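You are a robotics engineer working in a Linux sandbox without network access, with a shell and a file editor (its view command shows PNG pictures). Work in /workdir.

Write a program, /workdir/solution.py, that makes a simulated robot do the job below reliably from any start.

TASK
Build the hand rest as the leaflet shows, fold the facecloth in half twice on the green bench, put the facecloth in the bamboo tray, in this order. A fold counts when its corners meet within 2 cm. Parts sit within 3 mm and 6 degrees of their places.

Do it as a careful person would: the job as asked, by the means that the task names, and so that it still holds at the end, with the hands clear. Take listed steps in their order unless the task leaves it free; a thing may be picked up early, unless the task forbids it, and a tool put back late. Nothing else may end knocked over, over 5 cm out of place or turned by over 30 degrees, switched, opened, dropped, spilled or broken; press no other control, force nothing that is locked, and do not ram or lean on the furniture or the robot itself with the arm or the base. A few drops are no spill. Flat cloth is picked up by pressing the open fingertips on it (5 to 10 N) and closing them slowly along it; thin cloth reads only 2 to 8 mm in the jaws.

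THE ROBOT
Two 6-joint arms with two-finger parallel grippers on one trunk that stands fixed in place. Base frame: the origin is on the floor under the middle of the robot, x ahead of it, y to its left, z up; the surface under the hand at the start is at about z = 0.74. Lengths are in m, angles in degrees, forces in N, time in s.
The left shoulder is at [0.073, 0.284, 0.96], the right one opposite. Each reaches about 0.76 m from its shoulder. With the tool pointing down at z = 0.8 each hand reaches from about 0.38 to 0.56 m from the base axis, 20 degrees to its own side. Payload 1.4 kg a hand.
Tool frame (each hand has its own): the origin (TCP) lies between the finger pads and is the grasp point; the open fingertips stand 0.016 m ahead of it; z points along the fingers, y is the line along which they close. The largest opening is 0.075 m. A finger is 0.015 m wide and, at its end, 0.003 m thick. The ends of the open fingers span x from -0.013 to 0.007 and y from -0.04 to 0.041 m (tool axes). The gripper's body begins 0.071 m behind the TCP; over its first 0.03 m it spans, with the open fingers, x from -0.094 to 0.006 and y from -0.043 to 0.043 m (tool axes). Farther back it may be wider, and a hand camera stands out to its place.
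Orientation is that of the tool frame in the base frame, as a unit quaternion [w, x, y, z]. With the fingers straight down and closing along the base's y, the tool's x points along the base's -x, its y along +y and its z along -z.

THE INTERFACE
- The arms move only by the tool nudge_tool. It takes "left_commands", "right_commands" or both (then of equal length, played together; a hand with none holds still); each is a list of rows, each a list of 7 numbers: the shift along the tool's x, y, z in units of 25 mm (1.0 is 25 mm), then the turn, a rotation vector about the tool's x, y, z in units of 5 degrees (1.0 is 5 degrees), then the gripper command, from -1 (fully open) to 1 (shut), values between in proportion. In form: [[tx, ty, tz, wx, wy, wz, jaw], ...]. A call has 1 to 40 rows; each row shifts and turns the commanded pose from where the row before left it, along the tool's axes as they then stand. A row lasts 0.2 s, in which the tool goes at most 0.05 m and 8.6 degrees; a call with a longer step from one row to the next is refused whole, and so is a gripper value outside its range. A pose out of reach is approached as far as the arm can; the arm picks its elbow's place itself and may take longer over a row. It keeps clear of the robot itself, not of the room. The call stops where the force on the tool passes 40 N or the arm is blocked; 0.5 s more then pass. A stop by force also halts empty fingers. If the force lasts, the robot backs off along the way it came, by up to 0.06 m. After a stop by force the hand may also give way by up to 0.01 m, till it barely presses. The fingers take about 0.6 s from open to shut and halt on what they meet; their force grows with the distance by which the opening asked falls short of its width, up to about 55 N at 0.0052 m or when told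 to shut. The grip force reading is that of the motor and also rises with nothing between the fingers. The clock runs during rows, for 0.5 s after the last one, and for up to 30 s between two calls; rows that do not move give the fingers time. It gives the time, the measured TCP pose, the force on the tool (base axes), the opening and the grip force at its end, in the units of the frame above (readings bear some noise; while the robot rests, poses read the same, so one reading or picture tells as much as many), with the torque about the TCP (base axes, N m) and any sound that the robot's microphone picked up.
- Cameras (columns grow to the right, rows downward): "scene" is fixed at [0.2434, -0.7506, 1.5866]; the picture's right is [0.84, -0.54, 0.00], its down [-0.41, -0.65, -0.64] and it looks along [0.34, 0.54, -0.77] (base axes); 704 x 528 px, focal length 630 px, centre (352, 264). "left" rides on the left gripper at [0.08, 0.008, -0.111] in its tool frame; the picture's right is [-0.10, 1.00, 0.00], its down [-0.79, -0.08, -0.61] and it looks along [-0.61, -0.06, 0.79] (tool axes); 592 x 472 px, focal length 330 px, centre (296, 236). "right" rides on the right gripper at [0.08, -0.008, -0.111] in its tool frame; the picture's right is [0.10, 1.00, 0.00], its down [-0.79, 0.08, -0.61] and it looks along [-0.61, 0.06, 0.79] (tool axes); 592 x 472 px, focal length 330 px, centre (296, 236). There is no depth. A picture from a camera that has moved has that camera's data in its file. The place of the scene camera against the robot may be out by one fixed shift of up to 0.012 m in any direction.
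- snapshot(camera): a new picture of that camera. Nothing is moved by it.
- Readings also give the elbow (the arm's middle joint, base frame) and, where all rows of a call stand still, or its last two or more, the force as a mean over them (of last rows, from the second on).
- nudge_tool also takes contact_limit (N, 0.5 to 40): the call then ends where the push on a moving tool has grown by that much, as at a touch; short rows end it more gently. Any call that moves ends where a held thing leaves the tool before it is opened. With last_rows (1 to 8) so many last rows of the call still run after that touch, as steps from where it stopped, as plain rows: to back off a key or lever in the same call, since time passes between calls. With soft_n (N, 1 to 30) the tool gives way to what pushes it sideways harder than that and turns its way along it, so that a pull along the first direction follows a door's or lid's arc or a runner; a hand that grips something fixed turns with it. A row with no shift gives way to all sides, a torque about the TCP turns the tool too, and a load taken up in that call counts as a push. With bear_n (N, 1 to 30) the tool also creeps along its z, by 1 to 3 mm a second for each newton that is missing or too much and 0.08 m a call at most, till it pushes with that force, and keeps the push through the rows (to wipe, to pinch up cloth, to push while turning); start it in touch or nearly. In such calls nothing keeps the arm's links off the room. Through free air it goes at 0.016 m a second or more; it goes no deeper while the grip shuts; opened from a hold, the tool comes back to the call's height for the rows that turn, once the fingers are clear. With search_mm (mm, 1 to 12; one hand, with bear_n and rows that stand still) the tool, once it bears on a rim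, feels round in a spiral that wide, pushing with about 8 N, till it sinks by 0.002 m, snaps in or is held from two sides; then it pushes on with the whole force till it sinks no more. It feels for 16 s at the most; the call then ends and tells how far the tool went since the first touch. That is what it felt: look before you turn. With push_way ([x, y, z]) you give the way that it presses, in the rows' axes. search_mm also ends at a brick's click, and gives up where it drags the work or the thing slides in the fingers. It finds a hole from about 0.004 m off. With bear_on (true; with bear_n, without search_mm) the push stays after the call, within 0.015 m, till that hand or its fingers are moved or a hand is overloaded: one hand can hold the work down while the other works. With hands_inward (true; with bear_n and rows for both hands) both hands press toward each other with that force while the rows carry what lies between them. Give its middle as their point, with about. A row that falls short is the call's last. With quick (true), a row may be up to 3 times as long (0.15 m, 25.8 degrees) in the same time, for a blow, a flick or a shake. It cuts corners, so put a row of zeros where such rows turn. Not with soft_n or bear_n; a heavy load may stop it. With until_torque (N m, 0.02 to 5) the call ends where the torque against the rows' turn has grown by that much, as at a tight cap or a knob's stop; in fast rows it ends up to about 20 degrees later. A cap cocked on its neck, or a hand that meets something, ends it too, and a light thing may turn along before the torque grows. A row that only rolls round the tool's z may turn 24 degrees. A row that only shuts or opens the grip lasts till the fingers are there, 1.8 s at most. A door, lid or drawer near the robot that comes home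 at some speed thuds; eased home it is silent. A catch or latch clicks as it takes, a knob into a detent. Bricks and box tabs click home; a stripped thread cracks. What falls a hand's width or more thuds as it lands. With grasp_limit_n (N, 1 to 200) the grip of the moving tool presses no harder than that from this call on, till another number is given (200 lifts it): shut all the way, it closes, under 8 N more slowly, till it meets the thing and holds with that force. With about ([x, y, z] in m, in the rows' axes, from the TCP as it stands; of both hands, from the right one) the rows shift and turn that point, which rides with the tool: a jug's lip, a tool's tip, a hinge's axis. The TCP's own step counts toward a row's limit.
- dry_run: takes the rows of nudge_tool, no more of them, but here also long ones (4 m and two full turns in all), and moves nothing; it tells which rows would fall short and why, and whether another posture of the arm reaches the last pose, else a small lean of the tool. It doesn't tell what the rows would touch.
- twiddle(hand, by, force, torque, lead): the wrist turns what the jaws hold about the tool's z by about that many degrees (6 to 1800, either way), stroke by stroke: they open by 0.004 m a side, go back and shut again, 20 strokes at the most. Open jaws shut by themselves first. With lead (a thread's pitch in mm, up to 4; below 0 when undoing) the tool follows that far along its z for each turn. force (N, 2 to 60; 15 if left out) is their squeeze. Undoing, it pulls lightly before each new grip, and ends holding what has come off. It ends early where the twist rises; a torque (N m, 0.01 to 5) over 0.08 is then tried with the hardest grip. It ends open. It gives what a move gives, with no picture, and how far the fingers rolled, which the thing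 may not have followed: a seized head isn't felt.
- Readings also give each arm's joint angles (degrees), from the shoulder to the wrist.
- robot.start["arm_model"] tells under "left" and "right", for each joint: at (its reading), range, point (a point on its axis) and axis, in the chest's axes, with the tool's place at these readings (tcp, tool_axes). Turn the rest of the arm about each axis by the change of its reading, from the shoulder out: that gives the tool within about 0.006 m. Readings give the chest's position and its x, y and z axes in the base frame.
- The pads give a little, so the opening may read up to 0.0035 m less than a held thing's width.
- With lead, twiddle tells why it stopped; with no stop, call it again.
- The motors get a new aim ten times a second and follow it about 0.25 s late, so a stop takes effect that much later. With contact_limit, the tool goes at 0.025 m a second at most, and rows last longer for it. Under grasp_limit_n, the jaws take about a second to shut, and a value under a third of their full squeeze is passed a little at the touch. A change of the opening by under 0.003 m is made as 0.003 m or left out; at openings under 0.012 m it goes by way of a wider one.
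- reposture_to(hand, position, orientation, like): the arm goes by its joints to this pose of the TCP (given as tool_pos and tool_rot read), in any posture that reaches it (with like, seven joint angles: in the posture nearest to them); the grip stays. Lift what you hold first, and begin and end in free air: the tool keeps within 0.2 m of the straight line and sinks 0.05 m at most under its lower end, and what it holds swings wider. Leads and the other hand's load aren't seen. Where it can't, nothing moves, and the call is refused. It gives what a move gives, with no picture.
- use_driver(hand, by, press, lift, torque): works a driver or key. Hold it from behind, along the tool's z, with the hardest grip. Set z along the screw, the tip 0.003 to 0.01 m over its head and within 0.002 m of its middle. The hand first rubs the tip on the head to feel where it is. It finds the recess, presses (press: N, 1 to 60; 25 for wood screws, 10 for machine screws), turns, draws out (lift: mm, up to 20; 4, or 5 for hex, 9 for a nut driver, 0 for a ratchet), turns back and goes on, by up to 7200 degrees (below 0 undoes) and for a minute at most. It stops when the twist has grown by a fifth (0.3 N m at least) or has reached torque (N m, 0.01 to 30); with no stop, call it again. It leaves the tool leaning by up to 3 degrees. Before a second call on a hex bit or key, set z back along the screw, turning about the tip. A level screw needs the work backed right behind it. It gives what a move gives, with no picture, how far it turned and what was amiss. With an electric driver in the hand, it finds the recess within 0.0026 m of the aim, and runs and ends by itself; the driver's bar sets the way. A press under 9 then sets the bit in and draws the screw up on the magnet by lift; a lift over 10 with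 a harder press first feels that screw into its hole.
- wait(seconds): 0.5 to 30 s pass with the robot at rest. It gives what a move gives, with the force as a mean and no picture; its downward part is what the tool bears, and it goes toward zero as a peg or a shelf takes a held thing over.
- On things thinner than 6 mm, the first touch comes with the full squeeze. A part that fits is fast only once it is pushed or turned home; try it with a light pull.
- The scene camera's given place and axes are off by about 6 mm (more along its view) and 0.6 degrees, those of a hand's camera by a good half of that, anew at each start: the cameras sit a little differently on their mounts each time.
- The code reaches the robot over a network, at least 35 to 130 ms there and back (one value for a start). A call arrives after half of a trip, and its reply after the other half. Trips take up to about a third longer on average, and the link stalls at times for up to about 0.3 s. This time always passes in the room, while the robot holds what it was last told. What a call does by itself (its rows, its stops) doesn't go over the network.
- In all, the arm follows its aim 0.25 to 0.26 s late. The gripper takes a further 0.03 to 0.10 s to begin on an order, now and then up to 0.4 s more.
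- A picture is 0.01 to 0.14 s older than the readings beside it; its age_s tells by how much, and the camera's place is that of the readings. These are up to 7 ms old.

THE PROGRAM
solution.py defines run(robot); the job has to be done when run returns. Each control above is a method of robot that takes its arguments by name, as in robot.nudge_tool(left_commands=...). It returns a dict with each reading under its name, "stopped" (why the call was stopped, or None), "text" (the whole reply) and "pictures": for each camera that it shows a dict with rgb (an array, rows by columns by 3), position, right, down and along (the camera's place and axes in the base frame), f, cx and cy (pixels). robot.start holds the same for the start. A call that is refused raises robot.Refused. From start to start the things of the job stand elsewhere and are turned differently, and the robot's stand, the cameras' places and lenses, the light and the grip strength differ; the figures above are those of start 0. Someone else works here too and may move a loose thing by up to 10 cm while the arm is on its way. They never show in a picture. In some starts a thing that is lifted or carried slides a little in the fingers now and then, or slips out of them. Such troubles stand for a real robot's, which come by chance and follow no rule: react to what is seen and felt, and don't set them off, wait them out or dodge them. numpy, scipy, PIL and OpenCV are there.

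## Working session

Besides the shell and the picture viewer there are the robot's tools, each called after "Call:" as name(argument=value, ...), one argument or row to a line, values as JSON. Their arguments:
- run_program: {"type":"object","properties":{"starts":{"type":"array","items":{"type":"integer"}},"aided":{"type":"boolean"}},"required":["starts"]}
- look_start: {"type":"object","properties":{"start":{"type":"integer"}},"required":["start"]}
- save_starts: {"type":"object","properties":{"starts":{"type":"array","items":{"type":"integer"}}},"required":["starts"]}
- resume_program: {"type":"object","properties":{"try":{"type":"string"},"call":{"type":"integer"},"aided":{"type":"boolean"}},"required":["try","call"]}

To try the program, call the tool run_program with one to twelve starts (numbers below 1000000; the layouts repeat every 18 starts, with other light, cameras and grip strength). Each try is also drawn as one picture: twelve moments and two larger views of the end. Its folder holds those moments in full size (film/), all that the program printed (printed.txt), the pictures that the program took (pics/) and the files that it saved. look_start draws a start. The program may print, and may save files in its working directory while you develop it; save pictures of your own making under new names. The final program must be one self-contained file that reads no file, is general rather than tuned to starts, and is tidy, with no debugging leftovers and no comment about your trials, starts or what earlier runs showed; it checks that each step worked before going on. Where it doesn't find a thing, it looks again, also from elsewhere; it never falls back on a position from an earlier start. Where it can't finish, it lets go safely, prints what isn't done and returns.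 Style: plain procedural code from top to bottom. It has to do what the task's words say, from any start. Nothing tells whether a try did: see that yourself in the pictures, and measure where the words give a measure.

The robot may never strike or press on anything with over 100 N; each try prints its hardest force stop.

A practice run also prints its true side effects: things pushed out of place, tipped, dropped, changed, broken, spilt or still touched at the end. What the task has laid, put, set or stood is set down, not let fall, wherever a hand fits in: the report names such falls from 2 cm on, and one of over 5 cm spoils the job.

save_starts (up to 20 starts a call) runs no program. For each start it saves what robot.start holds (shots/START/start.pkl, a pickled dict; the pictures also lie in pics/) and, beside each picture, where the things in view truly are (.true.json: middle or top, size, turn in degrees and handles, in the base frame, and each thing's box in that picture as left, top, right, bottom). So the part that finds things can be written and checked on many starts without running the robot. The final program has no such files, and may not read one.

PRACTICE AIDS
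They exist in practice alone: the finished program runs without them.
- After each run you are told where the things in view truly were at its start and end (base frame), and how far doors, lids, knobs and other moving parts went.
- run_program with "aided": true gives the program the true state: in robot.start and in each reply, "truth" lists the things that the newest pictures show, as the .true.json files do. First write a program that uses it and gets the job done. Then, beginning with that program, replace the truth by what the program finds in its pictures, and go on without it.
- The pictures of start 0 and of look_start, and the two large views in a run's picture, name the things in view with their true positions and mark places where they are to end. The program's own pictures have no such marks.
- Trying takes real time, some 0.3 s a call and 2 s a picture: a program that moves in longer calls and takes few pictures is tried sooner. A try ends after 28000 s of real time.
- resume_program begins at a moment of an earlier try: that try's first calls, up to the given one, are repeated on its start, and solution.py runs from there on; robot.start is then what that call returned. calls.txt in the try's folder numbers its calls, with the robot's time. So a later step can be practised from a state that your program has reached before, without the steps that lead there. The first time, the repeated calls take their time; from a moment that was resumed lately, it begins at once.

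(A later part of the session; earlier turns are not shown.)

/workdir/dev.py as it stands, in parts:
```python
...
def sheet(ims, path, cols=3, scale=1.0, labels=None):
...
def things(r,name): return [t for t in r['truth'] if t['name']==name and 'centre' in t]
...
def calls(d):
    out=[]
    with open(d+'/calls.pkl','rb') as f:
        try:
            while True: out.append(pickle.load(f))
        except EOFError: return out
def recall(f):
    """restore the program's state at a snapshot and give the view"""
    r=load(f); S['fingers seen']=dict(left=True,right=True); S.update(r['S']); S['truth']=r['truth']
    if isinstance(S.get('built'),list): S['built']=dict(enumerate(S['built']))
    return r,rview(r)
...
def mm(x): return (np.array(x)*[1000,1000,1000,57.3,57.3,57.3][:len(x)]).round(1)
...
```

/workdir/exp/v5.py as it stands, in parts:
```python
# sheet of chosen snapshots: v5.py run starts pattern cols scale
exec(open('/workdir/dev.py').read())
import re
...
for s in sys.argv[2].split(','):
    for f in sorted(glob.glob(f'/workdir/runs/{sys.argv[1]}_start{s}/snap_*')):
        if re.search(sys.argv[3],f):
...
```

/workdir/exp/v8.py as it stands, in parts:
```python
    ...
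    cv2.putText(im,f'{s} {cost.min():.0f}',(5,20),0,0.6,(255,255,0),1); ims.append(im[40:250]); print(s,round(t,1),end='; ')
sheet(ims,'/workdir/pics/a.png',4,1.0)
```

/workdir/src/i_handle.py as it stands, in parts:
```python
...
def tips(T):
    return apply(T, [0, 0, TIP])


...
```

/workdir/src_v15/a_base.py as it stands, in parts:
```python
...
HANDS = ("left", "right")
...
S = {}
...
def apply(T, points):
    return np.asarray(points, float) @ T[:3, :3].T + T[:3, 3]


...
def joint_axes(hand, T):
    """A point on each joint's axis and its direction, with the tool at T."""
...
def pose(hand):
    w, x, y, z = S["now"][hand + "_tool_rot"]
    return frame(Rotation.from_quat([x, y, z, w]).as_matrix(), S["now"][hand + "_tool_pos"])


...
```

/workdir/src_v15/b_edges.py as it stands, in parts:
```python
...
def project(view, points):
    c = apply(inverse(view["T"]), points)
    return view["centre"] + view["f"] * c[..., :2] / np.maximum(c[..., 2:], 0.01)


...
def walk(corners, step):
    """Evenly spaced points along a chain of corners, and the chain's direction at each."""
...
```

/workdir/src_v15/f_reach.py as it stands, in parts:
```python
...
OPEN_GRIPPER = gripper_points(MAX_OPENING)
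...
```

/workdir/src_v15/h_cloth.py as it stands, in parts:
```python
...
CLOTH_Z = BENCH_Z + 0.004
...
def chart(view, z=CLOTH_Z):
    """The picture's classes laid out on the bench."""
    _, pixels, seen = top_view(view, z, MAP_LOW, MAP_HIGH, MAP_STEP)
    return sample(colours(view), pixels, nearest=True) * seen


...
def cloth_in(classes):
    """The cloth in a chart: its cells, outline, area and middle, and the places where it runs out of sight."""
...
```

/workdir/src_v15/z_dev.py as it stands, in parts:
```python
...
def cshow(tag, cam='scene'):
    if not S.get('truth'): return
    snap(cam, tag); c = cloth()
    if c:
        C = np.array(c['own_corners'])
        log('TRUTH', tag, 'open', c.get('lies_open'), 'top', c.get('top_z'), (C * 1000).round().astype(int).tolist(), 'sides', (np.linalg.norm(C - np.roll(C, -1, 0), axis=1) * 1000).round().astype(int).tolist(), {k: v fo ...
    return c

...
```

Call:
run_program(
  starts=[3,4,6,10,13,16],
  aided=true,
)

```text
start 3: the program ran to its end; ended at 282 s after 132 calls; force stops 0; side effects: none; picture: runs/016_start3/film.png
truly, at the start (base frame, m): walnut bridge middle [0.46, -0.278, 0.756], turned 173.0 degrees; brass leg middle [0.528, -0.144, 0.782], turned -8.0 degrees; brass leg middle [0.439, -0.132, 0.782], turned -8.0 degrees; wrist cushion middle [0.526, -0.209, 0.759], turned 170.0 degrees; wrist cushion middle [0.413, -0.194, 0.759], turned 174.0 degrees; facecloth middle [0.455, 0.152, 0.756], its own corners [[0.399, 0.205, 0.743], [0.347, 0.086, 0.753], [0.584, 0.103, 0.743], [0.496, 0.302, 0.746]], 45% lying open; green bench top [0.527, -0.003, 0.74], turned -90.0 degrees; bamboo tray top [0.467, -0.222, 0.747], turned 172.0 degrees; bamboo tray middle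 [0.463, -0.252, 0.751], turned 172.0 degrees
truly, at the end (base frame, m): walnut bridge middle [0.46, -0.278, 0.756], turned 173.0 degrees; brass leg middle [0.528, -0.144, 0.782], turned -8.0 degrees; brass leg middle [0.439, -0.132, 0.782], turned -8.0 degrees; wrist cushion middle [0.526, -0.209, 0.759], turned 170.0 degrees; wrist cushion middle [0.413, -0.194, 0.759], turned 174.0 degrees; facecloth middle [0.454, 0.112, 0.749], its own corners [[0.295, 0.16, 0.743], [0.354, -0.013, 0.743], [0.611, 0.107, 0.743], [0.511, 0.29, 0.747]], 71% lying open; green bench top [0.527, -0.003, 0.74], turned -90.0 degrees; bamboo tray middle [0.463, -0.252, 0.751], turned 172.0 degrees
281.3

start 4: the program ran to its end; ended at 321 s after 161 calls; force stops 0; side effects: hand towel is still touched; picture: runs/016_start4/film.png
truly, at the start (base frame, m): walnut bridge middle [0.353, -0.201, 0.756], turned 8.0 degrees; brass leg middle [0.321, -0.347, 0.782], turned -173.0 degrees; brass leg middle [0.41, -0.336, 0.782], turned -173.0 degrees; wrist cushion middle [0.306, -0.285, 0.759], turned 5.0 degrees; wrist cushion middle [0.419, -0.271, 0.759], turned 9.0 degrees; facecloth middle [0.444, 0.223, 0.755], its own corners [[0.404, 0.282, 0.743], [0.324, 0.183, 0.752], [0.549, 0.159, 0.743], [0.55, 0.353, 0.746]], 48% lying open; green bench top [0.527, 0.047, 0.74], turned -90.0 degrees; bamboo tray top [0.36, -0.257, 0.747], turned 7.0 degrees; bamboo tray middle [0.356, -0.226, 0.751], turned 7.0 degrees
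truly, at the end (base frame, m): walnut bridge middle [0.353, -0.201, 0.756], turned 8.0 degrees; brass leg middle [0.321, -0.347, 0.782], turned -173.0 degrees; brass leg middle [0.41, -0.336, 0.782], turned -173.0 degrees; wrist cushion middle [0.306, -0.285, 0.759], turned 5.0 degrees; wrist cushion middle [0.419, -0.271, 0.759], turned 9.0 degrees; facecloth middle [0.404, 0.247, 0.744], its own corners [[0.361, 0.409, 0.743], [0.247, 0.137, 0.744], [0.497, 0.067, 0.746], [0.58, 0.346, 0.754]], 91% lying open; green bench top [0.527, 0.047, 0.74], turned -90.0 degrees; bamboo tray top [0.36, -0.257, 0.747], turned 7.0 degrees; bamboo tray middle [0.356, -0.226, 0.751], turned 7.0 degrees
320.8

start 6: the program ran to its end; ended at 327 s after 185 calls; force stops 2, the hardest at 43 N; side effects: none; picture: runs/016_start6/film.png
truly, at the start (base frame, m): walnut bridge middle [0.391, -0.43, 0.756], turned 73.0 degrees; brass leg middle [0.51, -0.521, 0.782], turned -108.0 degrees; brass leg middle [0.537, -0.435, 0.782], turned -108.0 degrees; wrist cushion middle [0.447, -0.508, 0.759], turned 70.0 degrees; wrist cushion middle [0.481, -0.399, 0.759], turned 74.0 degrees; facecloth middle [0.457, 0.2, 0.755], its own corners [[0.395, 0.234, 0.743], [0.362, 0.113, 0.755], [0.58, 0.188, 0.743], [0.479, 0.362, 0.746]], 48% lying open; green bench top [0.527, -0.053, 0.74], turned -90.0 degrees; bamboo tray top [0.444, -0.447, 0.747], turned 72.0 degrees; bamboo tray middle [0.415, -0.438, 0.751], turned 72.0 degrees
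truly, at the end (base frame, m): walnut bridge middle [0.391, -0.43, 0.756], turned 73.0 degrees; brass leg middle [0.51, -0.521, 0.782], turned -108.0 degrees; brass leg middle [0.537, -0.435, 0.782], turned -108.0 degrees; wrist cushion middle [0.447, -0.508, 0.759], turned 70.0 degrees; wrist cushion middle [0.481, -0.399, 0.759], turned 74.0 degrees; facecloth middle [0.437, 0.139, 0.745], its own corners [[0.269, 0.145, 0.743], [0.461, -0.043, 0.751], [0.637, 0.178, 0.745], [0.387, 0.329, 0.746]], 87% lying open; green bench top [0.527, -0.053, 0.74], turned -90.0 degrees; bamboo tray top [0.444, -0.447, 0.747], turned 72.0 degrees; bamboo tray middle [0.415, -0.438, 0.751], turned 72.0 degrees
326.8

start 10: the program ran to its end; ended at 298 s after 150 calls; force stops 0; side effects: none; picture: runs/016_start10/film.png
truly, at the start (base frame, m): walnut bridge middle [0.435, -0.245, 0.756], turned 166.0 degrees; brass leg middle [0.521, -0.122, 0.782], turned -15.0 degrees; brass leg middle [0.434, -0.098, 0.782], turned -15.0 degrees; wrist cushion middle [0.511, -0.186, 0.759], turned 163.0 degrees; wrist cushion middle [0.401, -0.156, 0.759], turned 167.0 degrees; facecloth middle [0.57, 0.23, 0.756], its own corners [[0.535, 0.302, 0.743], [0.443, 0.211, 0.754], [0.668, 0.152, 0.743], [0.678, 0.354, 0.745]], 48% lying open; green bench top [0.627, -0.003, 0.74], turned -90.0 degrees; bamboo tray top [0.45, -0.191, 0.747], turned 165.0 degrees; bamboo tray middle [0.442, -0.221, 0.751], turned 165.0 degrees
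truly, at the end (base frame, m): walnut bridge middle [0.435, -0.245, 0.756], turned 166.0 degrees; brass leg middle [0.521, -0.122, 0.782], turned -15.0 degrees; brass leg middle [0.434, -0.098, 0.782], turned -15.0 degrees; wrist cushion middle [0.511, -0.186, 0.759], turned 163.0 degrees; wrist cushion middle [0.401, -0.156, 0.759], turned 167.0 degrees; facecloth middle [0.481, 0.105, 0.745], its own corners [[0.398, 0.294, 0.743], [0.304, 0.014, 0.748], [0.575, -0.004, 0.743], [0.664, 0.169, 0.755]], 90% lying open; green bench top [0.627, -0.003, 0.74], turned -90.0 degrees; bamboo tray top [0.45, -0.191, 0.747], turned 165.0 degrees; bamboo tray middle [0.442, -0.221, 0.751], turned 165.0 degrees
297.9

start 13: the program ran to its end; ended at 318 s after 141 calls; force stops 0; side effects: none; picture: runs/016_start13/film.png
truly, at the start (base frame, m): walnut bridge middle [0.37, -0.413, 0.756], turned -75.0 degrees; brass leg middle [0.221, -0.399, 0.782], turned 104.0 degrees; brass leg middle [0.242, -0.486, 0.782], turned 104.0 degrees; wrist cushion middle [0.281, -0.377, 0.759], turned -78.0 degrees; wrist cushion middle [0.308, -0.487, 0.759], turned -74.0 degrees; facecloth middle [0.428, 0.211, 0.756], its own corners [[0.361, 0.252, 0.743], [0.33, 0.128, 0.755], [0.55, 0.196, 0.743], [0.456, 0.372, 0.746]], 48% lying open; green bench top [0.528, -0.003, 0.74], turned -90.0 degrees; bamboo tray top [0.315, -0.427, 0.747], turned -76.0 degrees; bamboo tray middle [0.345, -0.42, 0.751], turned -76.0 degrees; hand rest leaflet middle [0.699, -0.156, 0.873], turned -106.0 degrees
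truly, at the end (base frame, m): walnut bridge middle [0.37, -0.413, 0.756], turned -75.0 degrees; brass leg middle [0.221, -0.399, 0.782], turned 104.0 degrees; brass leg middle [0.242, -0.486, 0.782], turned 104.0 degrees; wrist cushion middle [0.281, -0.377, 0.759], turned -78.0 degrees; wrist cushion middle [0.308, -0.487, 0.759], turned -74.0 degrees; facecloth middle [0.446, 0.14, 0.75], its own corners [[0.309, 0.137, 0.743], [0.419, -0.022, 0.751], [0.558, 0.194, 0.743], [0.432, 0.339, 0.746]], 68% lying open; green bench top [0.528, -0.003, 0.74], turned -90.0 degrees; bamboo tray top [0.315, -0.427, 0.747], turned -76.0 degrees; bamboo tray middle [0.345, -0.42, 0.751], turned -76.0 degrees
317.5

start 16: the program ran to its end; ended at 320 s after 153 calls; force stops 0; side effects: none; picture: runs/016_start16/film.png
truly, at the start (base frame, m): walnut bridge middle [0.487, -0.28, 0.756], turned 0.0 degrees; brass leg middle [0.434, -0.42, 0.782], turned 179.0 degrees; brass leg middle [0.524, -0.422, 0.782], turned 179.0 degrees; wrist cushion middle [0.429, -0.356, 0.759], turned -3.0 degrees; wrist cushion middle [0.542, -0.358, 0.759], turned 1.0 degrees; facecloth middle [0.58, 0.101, 0.755], its own corners [[0.522, 0.155, 0.743], [0.469, 0.034, 0.752], [0.7, 0.062, 0.743], [0.654, 0.25, 0.746]], 48% lying open; green bench top [0.577, -0.053, 0.74], turned -90.0 degrees; bamboo tray top [0.486, -0.336, 0.747], turned -1.0 degrees; bamboo tray middle [0.487, -0.305, 0.751], turned -1.0 degrees
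truly, at the end (base frame, m): walnut bridge middle [0.487, -0.28, 0.756], turned 0.0 degrees; brass leg middle [0.434, -0.42, 0.782], turned 179.0 degrees; brass leg middle [0.524, -0.422, 0.782], turned 179.0 degrees; wrist cushion middle [0.429, -0.356, 0.759], turned -3.0 degrees; wrist cushion middle [0.542, -0.358, 0.759], turned 1.0 degrees; facecloth middle [0.421, 0.123, 0.745], its own corners [[0.377, 0.28, 0.743], [0.25, 0.016, 0.749], [0.532, -0.044, 0.759], [0.588, 0.231, 0.745]], 90% lying open; green bench top [0.577, -0.053, 0.74], turned -90.0 degrees; bamboo tray top [0.486, -0.336, 0.747], turned -1.0 degrees; bamboo tray middle [0.487, -0.305, 0.751], turned -1.0 degrees
319.6
```

```bash
cd /workdir; for s in 3 4 6 13; do echo == $s; grep -v -E 'survey|meet|target' runs/016_start$s/log.txt | sed -E 's/TRUTH state //; s/\[\[.*\]\] sides/sides/; s/ +/ /g; s/shut (left|right) \[[^]]*\] \[[^]]*\]/shut/; s/^\[ ?[0-9.]*\]//' | tr '\n' ' ' | sed 's/ open /\nopen /g' | cut -c1-250; echo; done
```

```text
== 3
 locate right 0.9422377943992615 423 [ 0.4698 -0.2549 0.758 ]  loose [('l', [39.4, -115.9, 30.5], 1.0), ('l', [-49.9, -116.6, 30.8], 1.0), ('b', [0.2, 24.6, 6.1], 1.0), ('c', [56.0, -52.2, 7.5], 1.0), ('c', [-57.3, -52.1, 7.8], 1.0)] 
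open 0.45 top 0.795 sides [130, 238, 218, 137]   need [ 65.4 122. 157.1] [99.3] area 0.04  pull left [0.3525 0.0925] -> [0.2774 0.0191] cost 0 seen [-7.5 -7.5]  shut 0.0074  pulled [2. 3.4 1. ] 0.0038 
open 0.59 top 0.786 sides [161, 240, 199, 224]   need [96.6 66.4 41.1] [110.7] area 0.0525  pull left [0.5475 0.0325] -> [0.6435 0.0855] cost 28 seen [-20. 2.5]  shut 0.0072  pulled [-5.9 -1.4 0. ] 0.0024 
open 0.71 top 0.775 sides [183, 284, 209, 252]   need [ 75.5 104.2 48.4] [15.8] area 0.0627  pull right [0.2975 0.155 ] -> [0.2365 0.1945] cost 10 seen [-2.5 17.5] 
open 0.71 top 0.775 sides [183, 284, 209, 252]   need [ 72.5 100.3 49.6] [15.5] area 0.0626  pull right [0.295 0.155] -> [0.2365 0.1945] cost 10 seen [ 2.5 12.5] 
open 0.71 top 0.775 sides [183, 284, 209, 252]   need [ 72.5 100.3 49.6] [15.5] area 0.0624  pull right [0.295 0.155] -> [0.2365 0.1945] cost 10 seen [ 2.5 17.5] 
open 0.71 top 0.775 sides [183, 284, 209, 252]   need [72.7 99.5 49. ] [15.5] area 0.0626  pull right [0.295 0.1575] -> [0.2365 0.1945] cost 12 seen [ 0. 17.5] 
open 0.71 top 0.775 sides [183, 284, 209, 252]   need [ 87. 104.2 37.3] [16.6] area 0.0627  pull right [0.295 0.1575] -> [0.2365 0.2045] cost 12 seen [ 0. 22.5] 
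open 0.71 top 0.775 sides [183, 284, 209, 252]   need [ 87. 104.4 36.3] [16.8] area 0.0627  pull right [0.295 0.1575] -> [0.2365 0.2045] cost 12 seen [ 0. 15.] 
open 0.71 top 0.775 sides [183, 284, 209, 252]  

== 4
 locate right 0.9395607113838196 446 [ 0.3619 -0.2354 0.7563]  loose [('l', [-49.4, -115.9, 30.8], 1.0), ('l', [40.6, -115.7, 30.9], 1.0), ('b', [-0.3, 24.7, 6.1], 1.0), ('c', [-56.4, -51.7, 7.9], 1.0), ('c', [56.7, -51.6, 7.9], 1.0)] 
open 0.48 top 0.796 sides [128, 226, 194, 162]   need [ 35.9 178.7 181.3] [76.6] area 0.0419  pull right [0.34 0.18] -> [0.2375 0.1146] cost 28 seen [-20. 22.5]  cut short: ["the arm can't take that pose from this posture; short by 0.008 m and 0.0 de
open 0.48 top 0.796 sides [128, 226, 194, 162]   need [ 35.8 184.6 172.1] [77.3] area 0.0419  pull left [0.385 0.2975] -> [0.3146 0.4025] cost 1 seen [ 0. -2.5]  shut 0.0078  pulled [ 1.3 0.3 -0.9] 0.0076 
open 0.74 top 0.775 sides [192, 281, 292, 231]   need [ 61.9 21.5 119. ] [45.6] area 0.0647  pull right [0.2875 0.2125] -> [0.2374 0.1491] cost 33 seen [-20. 27.5]  shut 0.0  cut short: ['the arm is stretched; short by 0.01 m and 0.0 degrees']  cut s
open 0.74 top 0.775 sides [189, 281, 292, 232]   need [ 54.9 25.9 122.7] [58.3] area 0.0644  pull right [0.315 0.1875] -> [0.2374 0.1491] cost 38 seen [-5. 20.]  shut 0.0034  cut short: ["the arm can't take that pose from this posture; short by 0.005
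open 0.8 top 0.778 sides [236, 255, 296, 232]   need [58.6 22.5 80.8] [66.8] area 0.0668  pull right [0.345 0.135] -> [0.2374 0.1491] cost 5 seen [-30. 12.5]  shut 0.0017  cut short: stopped in row 6 (right hand): the held thing left the tool; the co
open 0.81 top 0.778 sides [237, 257, 295, 232]   need [68. 25.5 51. ] [62.4] area 0.0706  pull left [0.51 0.42] -> [0.5826 0.3909] cost 2 seen [2.5 2.5]  shut 0.0025  pulled [-7.5 0.8 -6.5] 0.0025 
open 0.86 top 0.763 sides [296, 239, 283, 227]   need [21.4 2.7 38.6] [85.7] area 0.0746  pull left [0.5025 0.12 ] -> [0.5254 0.0675] cost 1 seen [ 5. -5.]  shut 0.0025  pulled [-2. 4.5 -1.5] 0.0025 
open 0.9 top 0.761 sides [295, 253, 286, 250]   need [ 8.1 8.5 57.5] [42.1] area 0.0781  pull right [0.265 0.155] -> [0.229 0.1409] cost 5 seen [-10. 7.5]  shut 0.0059  pulled [20.3 8.5 3.2] 0.0059 
open 0.91 top 0.76 sides [295, 260, 291, 228]  

== 6
 locate right 0.9041877388954163 321 [ 0.4059 -0.4368 0.7519]  locate right 0.9131757020950317 396 [ 0.405 -0.4379 0.7511]  loose [('l', [-49.7, -115.9, 30.6], 1.0), ('l', [39.7, -115.8, 30.7], 1.0), ('b', [-0.2, 24.4, 5.6], 1.0), ('c', [57.2, -52.7,
open 0.48 top 0.797 sides [126, 231, 201, 153]   need [ 73.7 174.3 118.8] [71.] area 0.041  pull right [0.3475 0.24 ] -> [0.2293 0.21 ] cost 36 seen [0. 0.]  shut 0.0068  pulled [7.7 7.9 4.2] 0.0029 
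open 0.62 top 0.783 sides [132, 256, 264, 187]   need [ 55. 31.3 172.9] [143.1] area 0.0492  pull left [0.3525 0.0975] -> [ 0.4134 -0.0275] cost 0 seen [10. -2.5] 
open 0.62 top 0.783 sides [132, 256, 264, 187]   need [283.7 28.5 210.8] [447.3] area 0.0069  pull left [0.4025 0.28 ] -> [0.5454 0.0175] cost 1 seen [-7.5 2.5]  cut short: stopped in row 19 (left hand): the force on the tool passed its limit at 43 N
open 0.64 top 0.78 sides [143, 255, 264, 187]   need [ 5.5 42.5 192.5] [116.3] area 0.0571  pull left [0.3575 0.0725] -> [ 0.4584 -0.0599] cost 1 seen [-7.5 20. ]  shut 0.0065  pulled [ 1.4 5.3 -0.2] 0.0025 
open 0.88 top 0.759 sides [267, 285, 294, 209]   need [73.5 16.8 22. ] [55.7] area 0.0746  pull left [0.6 0.17] -> [0.6475 0.1866] cost 15 seen [5. 0.]  shut 0.0 
open 0.88 top 0.76 sides [270, 283, 291, 211]   need [78.5 29. 9.8] [55.4] area 0.0742  pull left [0.5975 0.17 ] -> [0.6499 0.1684] cost 15 seen [7.5 2.5]  shut 0.0022  pulled [-3. 1. 0.8] 0.0022 
open 0.88 top 0.767 sides [278, 287, 285, 218]   need [29.3 69.7 45.7] [8.7] area 0.0732  pull right [0.2725 0.1725] -> [0.2301 0.1316] cost 16 seen [7.5 5. ] 
open 0.88 top 0.767 sides [278, 287, 285, 218]   need [30.2 69.7 45.6] [5.6] area 0.0731  pull right [0.2725 0.1725] -> [0.2301 0.1316] cost 16 seen [7.5 2.5]  shut 0.0029  pulled [ 2.9 -0.1 -1.9] 0.0029 
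open 0.87 top 0.768 sides [269, 283, 292, 219]  

== 13
 locate right 0.7841578722000122 313 [ 0.3025 -0.4562 0.7495]  locate right 0.7685185074806213 393 [ 0.355 -0.4523 0.7595]  locate right 0.8187433481216431 281 [ 0.3003 -0.4583 0.7469]  locate right 0.9498759508132935 360 [ 0.3554 -0.4454 0.7666]  lo
open 0.48 top 0.798 sides [128, 231, 200, 153]   need [ 54.2 126.8 139.3] [118.] area 0.0391  pull left [0.3275 0.1375] -> [ 0.4034 -0.0075] cost 0 seen [ 2.5 -10. ]  shut 0.0072  pulled [-1. 1.1 2.5] 0.0064 
open 0.68 top 0.781 sides [194, 257, 192, 237]   need [64.6 47.1 87.6] [52.4] area 0.0604  pull right [0.29 0.13] -> [0.2301 0.1416] cost 6 seen [-22.5 12.5] 
open 0.68 top 0.781 sides [194, 257, 192, 237]   need [61.3 47.1 88.2] [49.6] area 0.0604  pull right [0.29 0.1325] -> [0.2301 0.1416] cost 6 seen [-20. 7.5] 
open 0.68 top 0.781 sides [194, 257, 192, 237]   need [64.6 47.1 87.7] [49.] area 0.0603  pull right [0.29 0.13] -> [0.2301 0.1416] cost 6 seen [-20. 10.] 
open 0.68 top 0.781 sides [194, 257, 192, 237]   need [61.3 47.1 87.8] [49.2] area 0.0602  pull right [0.29 0.13] -> [0.2301 0.1416] cost 6 seen [-22.5 15. ] 
open 0.68 top 0.781 sides [194, 257, 192, 237]   need [60.5 46.7 87.6] [49.4] area 0.0604  pull right [0.29 0.13] -> [0.2301 0.1416] cost 6 seen [-22.5 15. ] 
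open 0.68 top 0.781 sides [194, 257, 192, 237]   need [61.8 47.2 87.9] [48.9] area 0.0603  pull right [0.29 0.13] -> [0.2301 0.1416] cost 6 seen [-20. 10.] 
open 0.68 top 0.781 sides [194, 257, 192, 237]   need [61.4 47.2 87.4] [48.9] area 0.0604  pull right [0.29 0.1275] -> [0.2301 0.1416] cost 6 seen [-20. 12.5] 
open 0.68 top 0.781 sides [194, 257, 192, 237]  
```

```bash
cd /workdir; cat > exp/v9.py <<'E'
# top views of the cloth at the last survey before each state: v9.py run starts [pattern] [cols]
exec(open('/workdir/dev.py').read())
import re
ims=[];labels=[]
pat=sys.argv[3] if len(sys.argv)>3 else 'survey'
for s in sys.argv[2].split(','):
    fs=sorted(glob.glob(f'/workdir/runs/{sys.argv[1]}_start{s}/snap_*'))
    row=[]
    for i,f in enumerate(fs):
        if re.search(pat,f) and 'scene' not in f and not (i+1<len(fs) and re.search(pat,fs[i+1]) and 'scene' not in fs[i+1]):
            r,v=recall(f); t=things(r,'facecloth') if r['truth'] else []
            c=cloth_in(chart(v))
            m=np.array(t[0]['centre']) if t else (c['middle'] if c else np.array([0.45,0.2,0]))
            n=int(os.environ.get('N',200)); half=float(os.environ.get('HALF',0.22))
            g=np.stack(np.meshgrid(np.linspace(half,-half,n),np.linspace(half,-half,n),indexing='ij'),-1)+m[:2]
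            P=np.concatenate([g,np.full((n,n,1),CLOTH_Z)],-1)
            u=project(v,P.reshape(-1,3)); u=(u[0] if isinstance(u,tuple) else u).reshape(n,n,-1)[...,:2].astype(np.float32)
            im=cv2.remap(v['rgb'],u[...,0],u[...,1],cv2.INTER_LINEAR)
            if t:
                for k,p in enumerate(t[0]['own_corners']):
                    q=((m[:2]+half-np.array(p[:2]))/(2*half)*(n-1))[::-1]; cv2.putText(im,str(k),(int(q[0])-3,int(q[1])+4),0,0.35,(0,0,255),1)
            row.append(im); labels.append(f"{s} {r['now']['t']:.0f} {t[0].get('lies_open') if t else ''}")
    cols=int(sys.argv[4]) if len(sys.argv)>4 else 9
    while len(row)%cols and not os.environ.get('FLOW'): row.append(np.zeros_like(row[0])); labels.append('')
    ims+=row
sheet(ims,'/workdir/pics/a.png',cols,1.0,labels)
E
grep -n "^def " src/b_edges.py src/e_find.py src/g_build.py | cut -d: -f3 | tr '\n' ';'; rm -f pics/a.png; python3 exp/v9.py 016 3,4,6,10,13,16
```

```text
def view_of(picture);def mask_gripper(view, mount, width);def project(view, points);def on_plane(view, pixels, z);def sample(image, pixels, nearest=False);def ring(size, radius, z, centre=(0, 0), step=0.005);def edge(outline, facing=0, bright=0, tangents=None);def join(*edges);def walk(corners, step);def silhouette(surface, eye, step=0.003);def finger_edges(width);def behind(view, points, T, size, margin=0.002);def seen_edges(view, edges, T, blockers=());def edge_strength(view, u, across, bright, reach);def fit_edges(view, edges, T, doubt, blockers=(), scales=SCALES, home=None);def best_fit(view, edges, T, doubt, blockers=(), tries=6, enough=0.85, lengthwise=(), hop=0.0);def top_view(view, z, low, high, step);def tray_guesses(view, count=8, step=0.004);def search_tray(view);def tints(pixels);def note_bamboo(view);def likeness(view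, kind);def colour_match(view, kind, T, blockers);def floor_under(p);def in_axes(R, doubt);def fit_part(view, kind, T, doubt, blockers);def paint_boxes(image, view, boxes, value);def find_parts(view, kind, blockers);def best_cover(view, votes, kind, R, height, pixel);def part_boxes(but=None);def locate_tray(hand, guesses, load=None);def find_tray(start);def tray_view(hand, more=());def overview(hand, swing=0.0, aside=(0, 0, 0), distance=0.36, more=());def note_parts(view);def loose_parts(hand, kind);def seat_pose(index);def likes(kind, T);def grip_on(kind, pitch);def jaws_for(kind);def awkwardness(hand, T, width, boxes);def plan_grip(hand, part, index);def follow_part(hand, part);def forget(part);def holding(hand, kind);def take_part(hand, part, grip);def in_hand(view, kind, held);def see_bridge(view, blockers);def seat_part(hand, index, held);def misfit(view, index);def inspect(hand, indices);def build_hand_rest(hand);
```

View /workdir/pics/a.png

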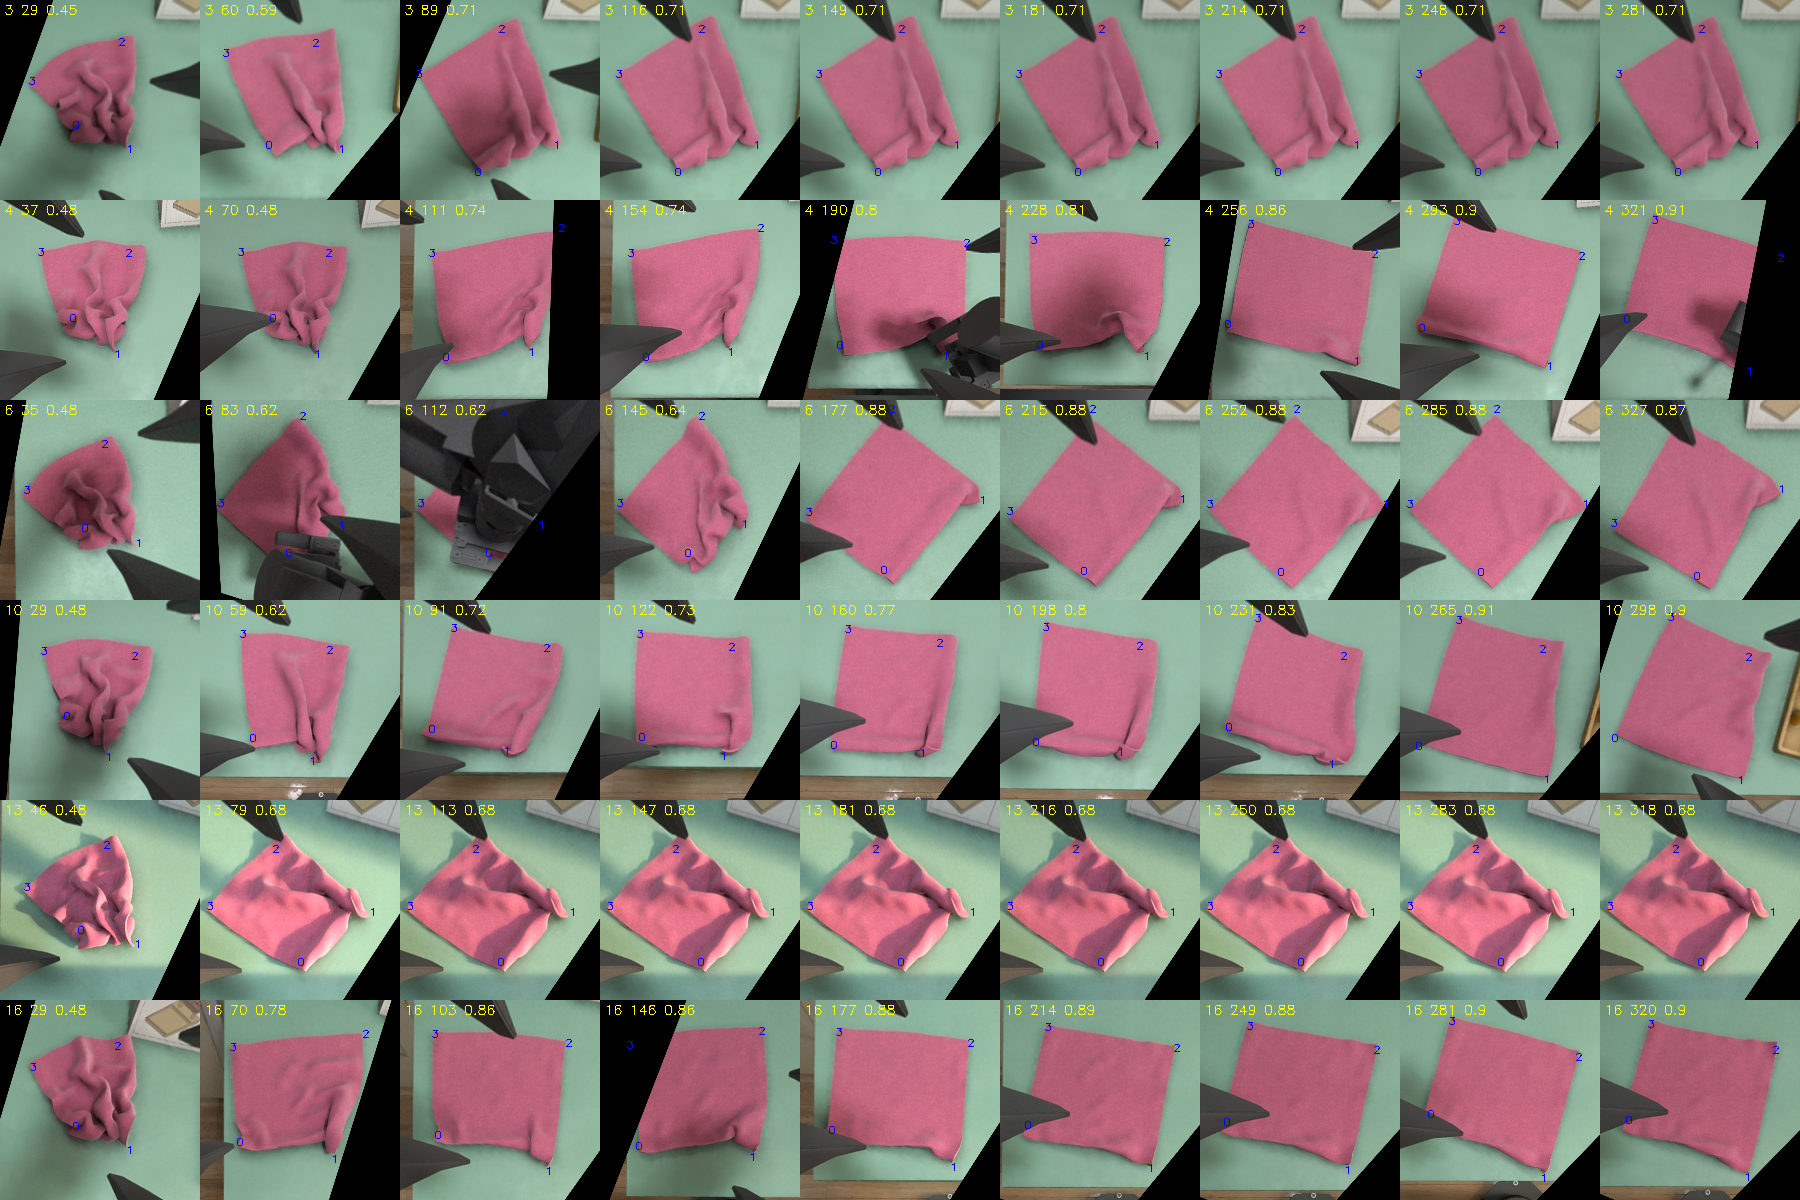

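```bash
cd /workdir; cat > exp/c1.py <<'E'
exec(open('/workdir/dev.py').read())
import re
d,t0,t1=sys.argv[1],float(sys.argv[2]),float(sys.argv[3])
for c in calls('/workdir/runs/'+d):
    r=c['reply']
    if t0<=r['t']<=t1:
        hs=[h for h in HANDS if h+'_commands' in c['kw']]
        S['now']=r
        print(f"{r['t']:.1f}",[(h[0],len(c['kw'][h+'_commands']),mm(tips(pose(h))).round().astype(int).tolist(),r[h+'_contact_force'],r[h+'_opening']) for h in hs],str(r['stopped'])[:70] if r['stopped'] else '',re.findall(r'\(row \d+: ([^)]*)\)',r['text'])[:1] or '')
E
python3 exp/c1.py 016_start13 79 113; echo; python3 exp/c1.py 016_start6 58 114
```

```text
79.3 [('l', 31, [243, 163, 1057], [1.4, 0.7, 1.7], 0.0751)]  
85.6 [('r', 27, [339, 114, 839], [2.2, 4.0, -0.1], 0.0751)]  ['the arm would meet the other arm; short by 0.029 m and 4.0 degrees']
86.4 [('r', 4, [339, 114, 838], [0.7, 0.6, -0.1], 0.0751)]  ['the arm would meet the other arm; short by 0.006 m and 1.0 degrees']
87.2 [('r', 4, [339, 114, 838], [0.8, 0.6, 0.0], 0.0751)]  ['the arm would meet the other arm; short by 0.006 m and 1.0 degrees']
88.5 [('r', 10, [338, 112, 834], [-0.3, -0.8, -0.2], 0.04)]  ['the arm would meet the other arm; short by 0.004 m and 0.0 degrees']
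89.3 [('r', 10, [338, 112, 834], [0.4, 0.5, 0.0], 0.04)]  ['the arm would meet the other arm; short by 0.004 m and 0.0 degrees']
90.1 [('r', 11, [338, 112, 834], [0.1, 0.2, 0.0], 0.04)]  ['the arm would meet the other arm; short by 0.004 m and 0.0 degrees']
91.4 [('r', 3, [338, 113, 836], [-0.5, -1.6, -1.2], 0.0299)]  
93.2 [('r', 6, [346, 126, 898], [-2.9, -4.4, -1.8], 0.0299)]  
99.0 [('r', 26, [237, -484, 958], [0.6, 0.2, 0.1], 0.0745)]  
106.0 [('l', 32, [336, 196, 1060], [-1.5, 2.1, -0.8], 0.0751)]  

58.7 [('r', 3, [258, 202, 756], [0.7, 0.0, 1.4], 0.0299)]  
60.5 [('r', 6, [256, 194, 804], [-0.9, -2.0, -1.6], 0.0299)]  
61.5 [('r', 24, [265, 185, 807], [0.5, 2.0, -0.4], 0.0749)]  ['the arm would meet the other arm; short by 0.046 m and 5.0 degrees']
62.3 [('r', 24, [265, 185, 807], [-0.3, 1.2, 0.5], 0.0749)]  ['the arm would meet the other arm; short by 0.019 m and 2.0 degrees']
63.1 [('r', 24, [265, 185, 807], [0.5, 2.2, 0.1], 0.0749)]  ['the arm would meet the other arm; short by 0.019 m and 2.0 degrees']
64.0 [('l', 3, [381, 215, 1066], [0.0, -0.8, 0.2], 0.0749)]  ['the arm would meet the other arm; short by 0.007 m and 0.0 degrees']
64.8 [('l', 3, [381, 215, 1066], [-0.3, -0.6, 0.8], 0.0749)]  ['the arm would meet the other arm; short by 0.007 m and 0.0 degrees']
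65.6 [('l', 3, [381, 215, 1066], [0.1, -1.1, 0.2], 0.0749)]  ['the arm would meet the other arm; short by 0.007 m and 0.0 degrees']
67.3 [('l', 31, [365, 224, 1060], [1.0, -0.3, 0.2], 0.0749)]  ['the arm would meet the other arm; short by 0.007 m and 5.0 degrees']
68.1 [('l', 29, [365, 224, 1060], [0.8, 0.1, 0.8], 0.0749)]  ['the arm would meet the other arm; short by 0.003 m and 2.0 degrees']
69.0 [('l', 29, [365, 224, 1060], [-0.1, -1.0, 0.0], 0.0749)]  ['the arm would meet the other arm; short by 0.003 m and 2.0 degrees']
70.1 [('l', 7, [365, 224, 1060], [0.5, -0.4, 0.6], 0.0749)]  ['the arm would meet the other arm; short by 0.006 m and 2.0 degrees']
70.9 [('l', 7, [365, 225, 1060], [0.8, -0.6, 0.9], 0.0749)]  ['the arm would meet the other arm; short by 0.006 m and 2.0 degrees']
71.7 [('l', 7, [365, 225, 1060], [0.5, -0.5, 0.3], 0.0749)]  ['the arm would meet the other arm; short by 0.006 m and 2.0 degrees']
72.9 [('l', 29, [365, 225, 1060], [0.8, -0.8, -0.8], 0.0749)]  ['the arm would meet the other arm; short by 0.003 m and 2.0 degrees']
73.7 [('l', 29, [365, 225, 1060], [0.7, -1.0, 0.3], 0.0749)]  ['the arm would meet the other arm; short by 0.003 m and 2.0 degrees']
74.7 [('l', 29, [365, 225, 1060], [-0.7, -1.4, 0.5], 0.0749)]  ['the arm would meet the other arm; short by 0.008 m and 6.0 degrees']
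75.8 [('l', 7, [365, 225, 1060], [0.1, 0.1, 0.8], 0.0749)]  ['the arm would meet the other arm; short by 0.006 m and 2.0 degrees']
76.6 [('l', 7, [365, 225, 1060], [0.5, -0.6, -0.3], 0.0749)]  ['the arm would meet the other arm; short by 0.006 m and 2.0 degrees']
77.4 [('l', 7, [365, 225, 1060], [-0.3, -1.4, -0.4], 0.0749)]  ['the arm would meet the other arm; short by 0.006 m and 2.0 degrees']
78.5 [('l', 29, [365, 225, 1060], [0.6, -0.8, 0.9], 0.0749)]  ['the arm would meet the other arm; short by 0.003 m and 2.0 degrees']
79.3 [('l', 29, [365, 225, 1060], [0.4, -1.7, 0.6], 0.0749)]  ['the arm would meet the other arm; short by 0.003 m and 2.0 degrees']
80.1 [('l', 29, [365, 225, 1060], [0.2, -0.3, 0.3], 0.0749)]  ['the arm would meet the other arm; short by 0.003 m and 2.0 degrees']
81.3 [('l', 7, [365, 225, 1060], [1.2, -1.0, 0.0], 0.0749)]  ['the arm would meet the other arm; short by 0.006 m and 2.0 degrees']
82.0 [('l', 7, [364, 225, 1060], [1.0, 0.1, 1.3], 0.0749)]  ['the arm would meet the other arm; short by 0.006 m and 2.0 degrees']
82.8 [('l', 7, [364, 225, 1060], [-0.6, -1.3, 0.8], 0.0749)]  ['the arm would meet the other arm; short by 0.006 m and 2.0 degrees']
84.3 [('l', 15, [364, 225, 1060], [0.1, -0.7, 0.3], 0.0749)]  ['the arm would meet the other arm; short by 0.008 m and 2.0 degrees']
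85.1 [('l', 15, [364, 225, 1060], [0.3, -0.1, 2.0], 0.0749)]  ['the arm would meet the other arm; short by 0.009 m and 2.0 degrees']
85.9 [('l', 15, [364, 225, 1060], [-0.1, -1.0, 1.1], 0.0749)]  ['the arm would meet the other arm; short by 0.009 m and 2.0 degrees']
86.8 [('l', 29, [364, 225, 1060], [-0.5, -0.2, 0.2], 0.04)]  ['the arm would meet the other arm; short by 0.004 m and 1.0 degrees']
90.0 [('l', 30, [367, 170, 947], [-0.1, 0.0, 0.8], 0.04)]  ['the arm would meet the other arm; short by 0.012 m and 2.0 degrees']
90.8 [('l', 20, [367, 170, 947], [-0.6, -0.6, 0.0], 0.04)]  ['the arm would meet the other arm; short by 0.004 m and 1.0 degrees']
92.1 [('l', 3, [367, 170, 947], [-0.5, 0.4, 0.6], 0.0299)]  
93.9 [('l', 6, [367, 170, 1004], [-2.7, 2.7, -2.1], 0.0299)]  
94.9 [('r', 24, [291, 167, 814], [0.0, 1.0, 1.0], 0.0749)]  ['the arm would meet the other arm; short by 0.034 m and 4.0 degrees']
95.7 [('r', 23, [291, 167, 814], [1.2, 0.1, -0.1], 0.0749)]  ['the arm would meet the other arm; short by 0.02 m and 2.0 degrees']
96.5 [('r', 23, [291, 167, 814], [0.1, 1.3, 0.5], 0.0749)]  ['the arm would meet the other arm; short by 0.02 m and 2.0 degrees']
97.9 [('l', 10, [372, 170, 1005], [0.6, -0.4, 1.0], 0.0749)]  ['the arm would meet the other arm; short by 0.004 m and 2.0 degrees']
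100.5 [('l', 10, [360, 178, 1071], [10.9, -5.4, -0.6], 0.0742)]  
108.2 [('l', 34, [285, 224, 1065], [1.3, 0.2, 1.3], 0.0749)]  
110.4 [('l', 35, [269, 221, 1056], [0.4, 0.3, -0.3], 0.0749)]  ['the arm would meet the other arm; short by 0.004 m and 6.0 degrees']
111.4 [('l', 31, [269, 221, 1056], [-0.3, -0.4, 0.0], 0.0749)]  ['the arm would meet the other arm; short by 0.004 m and 6.0 degrees']
112.4 [('l', 31, [269, 221, 1056], [0.5, 0.3, -0.2], 0.0749)]  ['the arm would meet the other arm; short by 0.004 m and 6.0 degrees']
113.9 [('l', 8, [278, 222, 1050], [-0.1, 0.0, 0.2], 0.0749)]  ['the arm would meet the other arm; short by 0.006 m and 1.0 degrees']
```

```bash
cd /workdir; cat > exp/c2.py <<'E'
exec(open('/workdir/dev.py').read())
print({h:S['arm'][h]['range'].tolist() for h in HANDS})
def parts(hand,T):
    P=joint_axes(hand,T)[0]
    return dict(g=apply(T,OPEN_GRIPPER),w=walk(P[3:5],0.01)[0],f=walk(P[2:4],0.01)[0],u=walk(P[1:3],0.01)[0])
last=None; ok=[]
for d in sorted(glob.glob('/workdir/runs/01[3-6]_start*')):
    if not os.path.exists(d+'/calls.pkl'): continue
    for c in calls(d):
        r=c['reply']; S['now']=r
        A,B=parts('left',pose('left')),parts('right',pose('right'))
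        g={a+b:int(1000*np.linalg.norm(A[a][:,None]-B[b],axis=2).min()) for a in A for b in B}
        g=dict(sorted(g.items(),key=lambda kv:kv[1])[:4])
        if 'meet the other arm' in r['text']:
            if last is None or abs(list(g.values())[0]-last)>6: print(d[-11:],round(r['t']),g)
            last=list(g.values())[0]
        elif list(g.values())[0]<110: ok.append((list(g.values())[0],d[-11:],round(r['t']),g))
ok.sort(key=lambda o:o[0]); print('OK:'); [print(o[1:]) for o in ok[:60:5]]
E
python3 exp/c2.py
```

```text
{'left': [[-148.0, 173.0], [-88.0, 118.0], [2.0, 175.0], [-88.0, 88.0], [2.0, 178.0], [-118.0, 118.0]], 'right': [[-148.0, 173.0], [-88.0, 118.0], [2.0, 175.0], [-88.0, 88.0], [2.0, 178.0], [-118.0, 118.0]]}
013_start11 87 {'ug': 93, 'fg': 117, 'gg': 118, 'uw': 130}
013_start12 92 {'ug': 81, 'gg': 88, 'fg': 91, 'fw': 132}
013_start12 111 {'gg': 60, 'ug': 63, 'fg': 73, 'uw': 115}
013_start12 141 {'ug': 78, 'gg': 79, 'fg': 91, 'uw': 131}
013_start12 165 {'gg': 56, 'ug': 72, 'fg': 92, 'uw': 124}
013_start13 76 {'gg': 63, 'fg': 64, 'ug': 111, 'fw': 112}
013_start13 86 {'fg': 81, 'ug': 86, 'fw': 102, 'uw': 105}
013_start13 103 {'ug': 90, 'fg': 97, 'uw': 105, 'uf': 107}
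013_start13 108 {'gg': 63, 'gw': 92, 'gf': 93, 'ug': 153}
013_start13 109 {'gg': 48, 'gf': 75, 'gw': 76, 'ug': 163}
013_start13 112 {'gg': 39, 'gw': 65, 'gf': 69, 'ug': 174}
013_start13 136 {'gg': 8, 'gw': 55, 'gf': 62, 'wg': 134}
013_start13 144 {'gg': 32, 'gw': 65, 'gf': 70, 'wg': 168}
013_start15 83 {'ug': 67, 'gg': 80, 'fg': 96, 'uw': 117}
013_start15 135 {'gg': 8, 'gw': 107, 'fg': 114, 'wg': 115}
013_start15 146 {'gg': 62, 'fg': 76, 'ug': 85, 'fw': 102}
013_start15 169 {'ug': 81, 'gg': 89, 'uw': 96, 'uf': 98}
013_start15 181 {'gg': 22, 'gw': 54, 'gf': 57, 'ug': 154}
/013_start5 41 {'gg': 10, 'wg': 58, 'fg': 77, 'gw': 109}
/013_start5 166 {'gg': 3, 'fg': 80, 'wg': 90, 'gw': 139}
/016_start3 94 {'gg': 31, 'gf': 48, 'gw': 71, 'wf': 172}
/016_start3 122 {'gg': 17, 'gw': 52, 'gf': 52, 'wg': 185}
/016_start4 45 {'gg': 28, 'gw': 52, 'gf': 60, 'ug': 210}
/016_start4 310 {'gw': 53, 'gf': 55, 'gg': 57, 'ug': 119}
/016_start6 41 {'gg': 35, 'gf': 57, 'gw': 67, 'wf': 175}
/016_start6 62 {'gg': 48, 'gf': 65, 'gw': 68, 'ug': 142}
/016_start6 67 {'gg': 32, 'gf': 62, 'gw': 63, 'ug': 142}
/016_start6 90 {'gg': 13, 'gw': 37, 'gf': 42, 'wg': 125}
/016_start6 110 {'gg': 25, 'gw': 49, 'gf': 57, 'ug': 175}
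/016_start6 125 {'gg': 35, 'gw': 47, 'gf': 53, 'wg': 217}
/016_start6 258 {'gg': 47, 'gw': 81, 'gf': 97, 'ug': 211}
OK:
('013_start15', 141, {'gg': 2, 'gw': 109, 'fg': 114, 'wg': 120})
('013_start13', 138, {'gg': 8, 'gw': 54, 'gf': 62, 'wg': 134})
('016_start13', 159, {'gg': 8, 'gw': 50, 'gf': 52, 'wg': 195})
('016_start13', 93, {'gg': 9, 'gw': 54, 'gf': 62, 'wg': 155})
('/013_start5', 104, {'gg': 10, 'wg': 73, 'fg': 76, 'gw': 119})
('016_start13', 195, {'gg': 11, 'gw': 55, 'gf': 59, 'wg': 155})
('/016_start4', 49, {'gg': 14, 'gw': 46, 'gf': 66, 'wg': 186})
('/016_start3', 194, {'gg': 16, 'gw': 57, 'gf': 57, 'wg': 143})
('/016_start6', 123, {'gg': 19, 'gw': 44, 'gf': 52, 'wg': 203})
('013_start15', 180, {'gg': 21, 'gw': 53, 'gf': 57, 'ug': 154})
('/016_start6', 94, {'gg': 30, 'gw': 59, 'gf': 61, 'ug': 132})
('/016_start4', 180, {'gg': 40, 'gw': 77, 'gf': 84, 'ug': 129})
```

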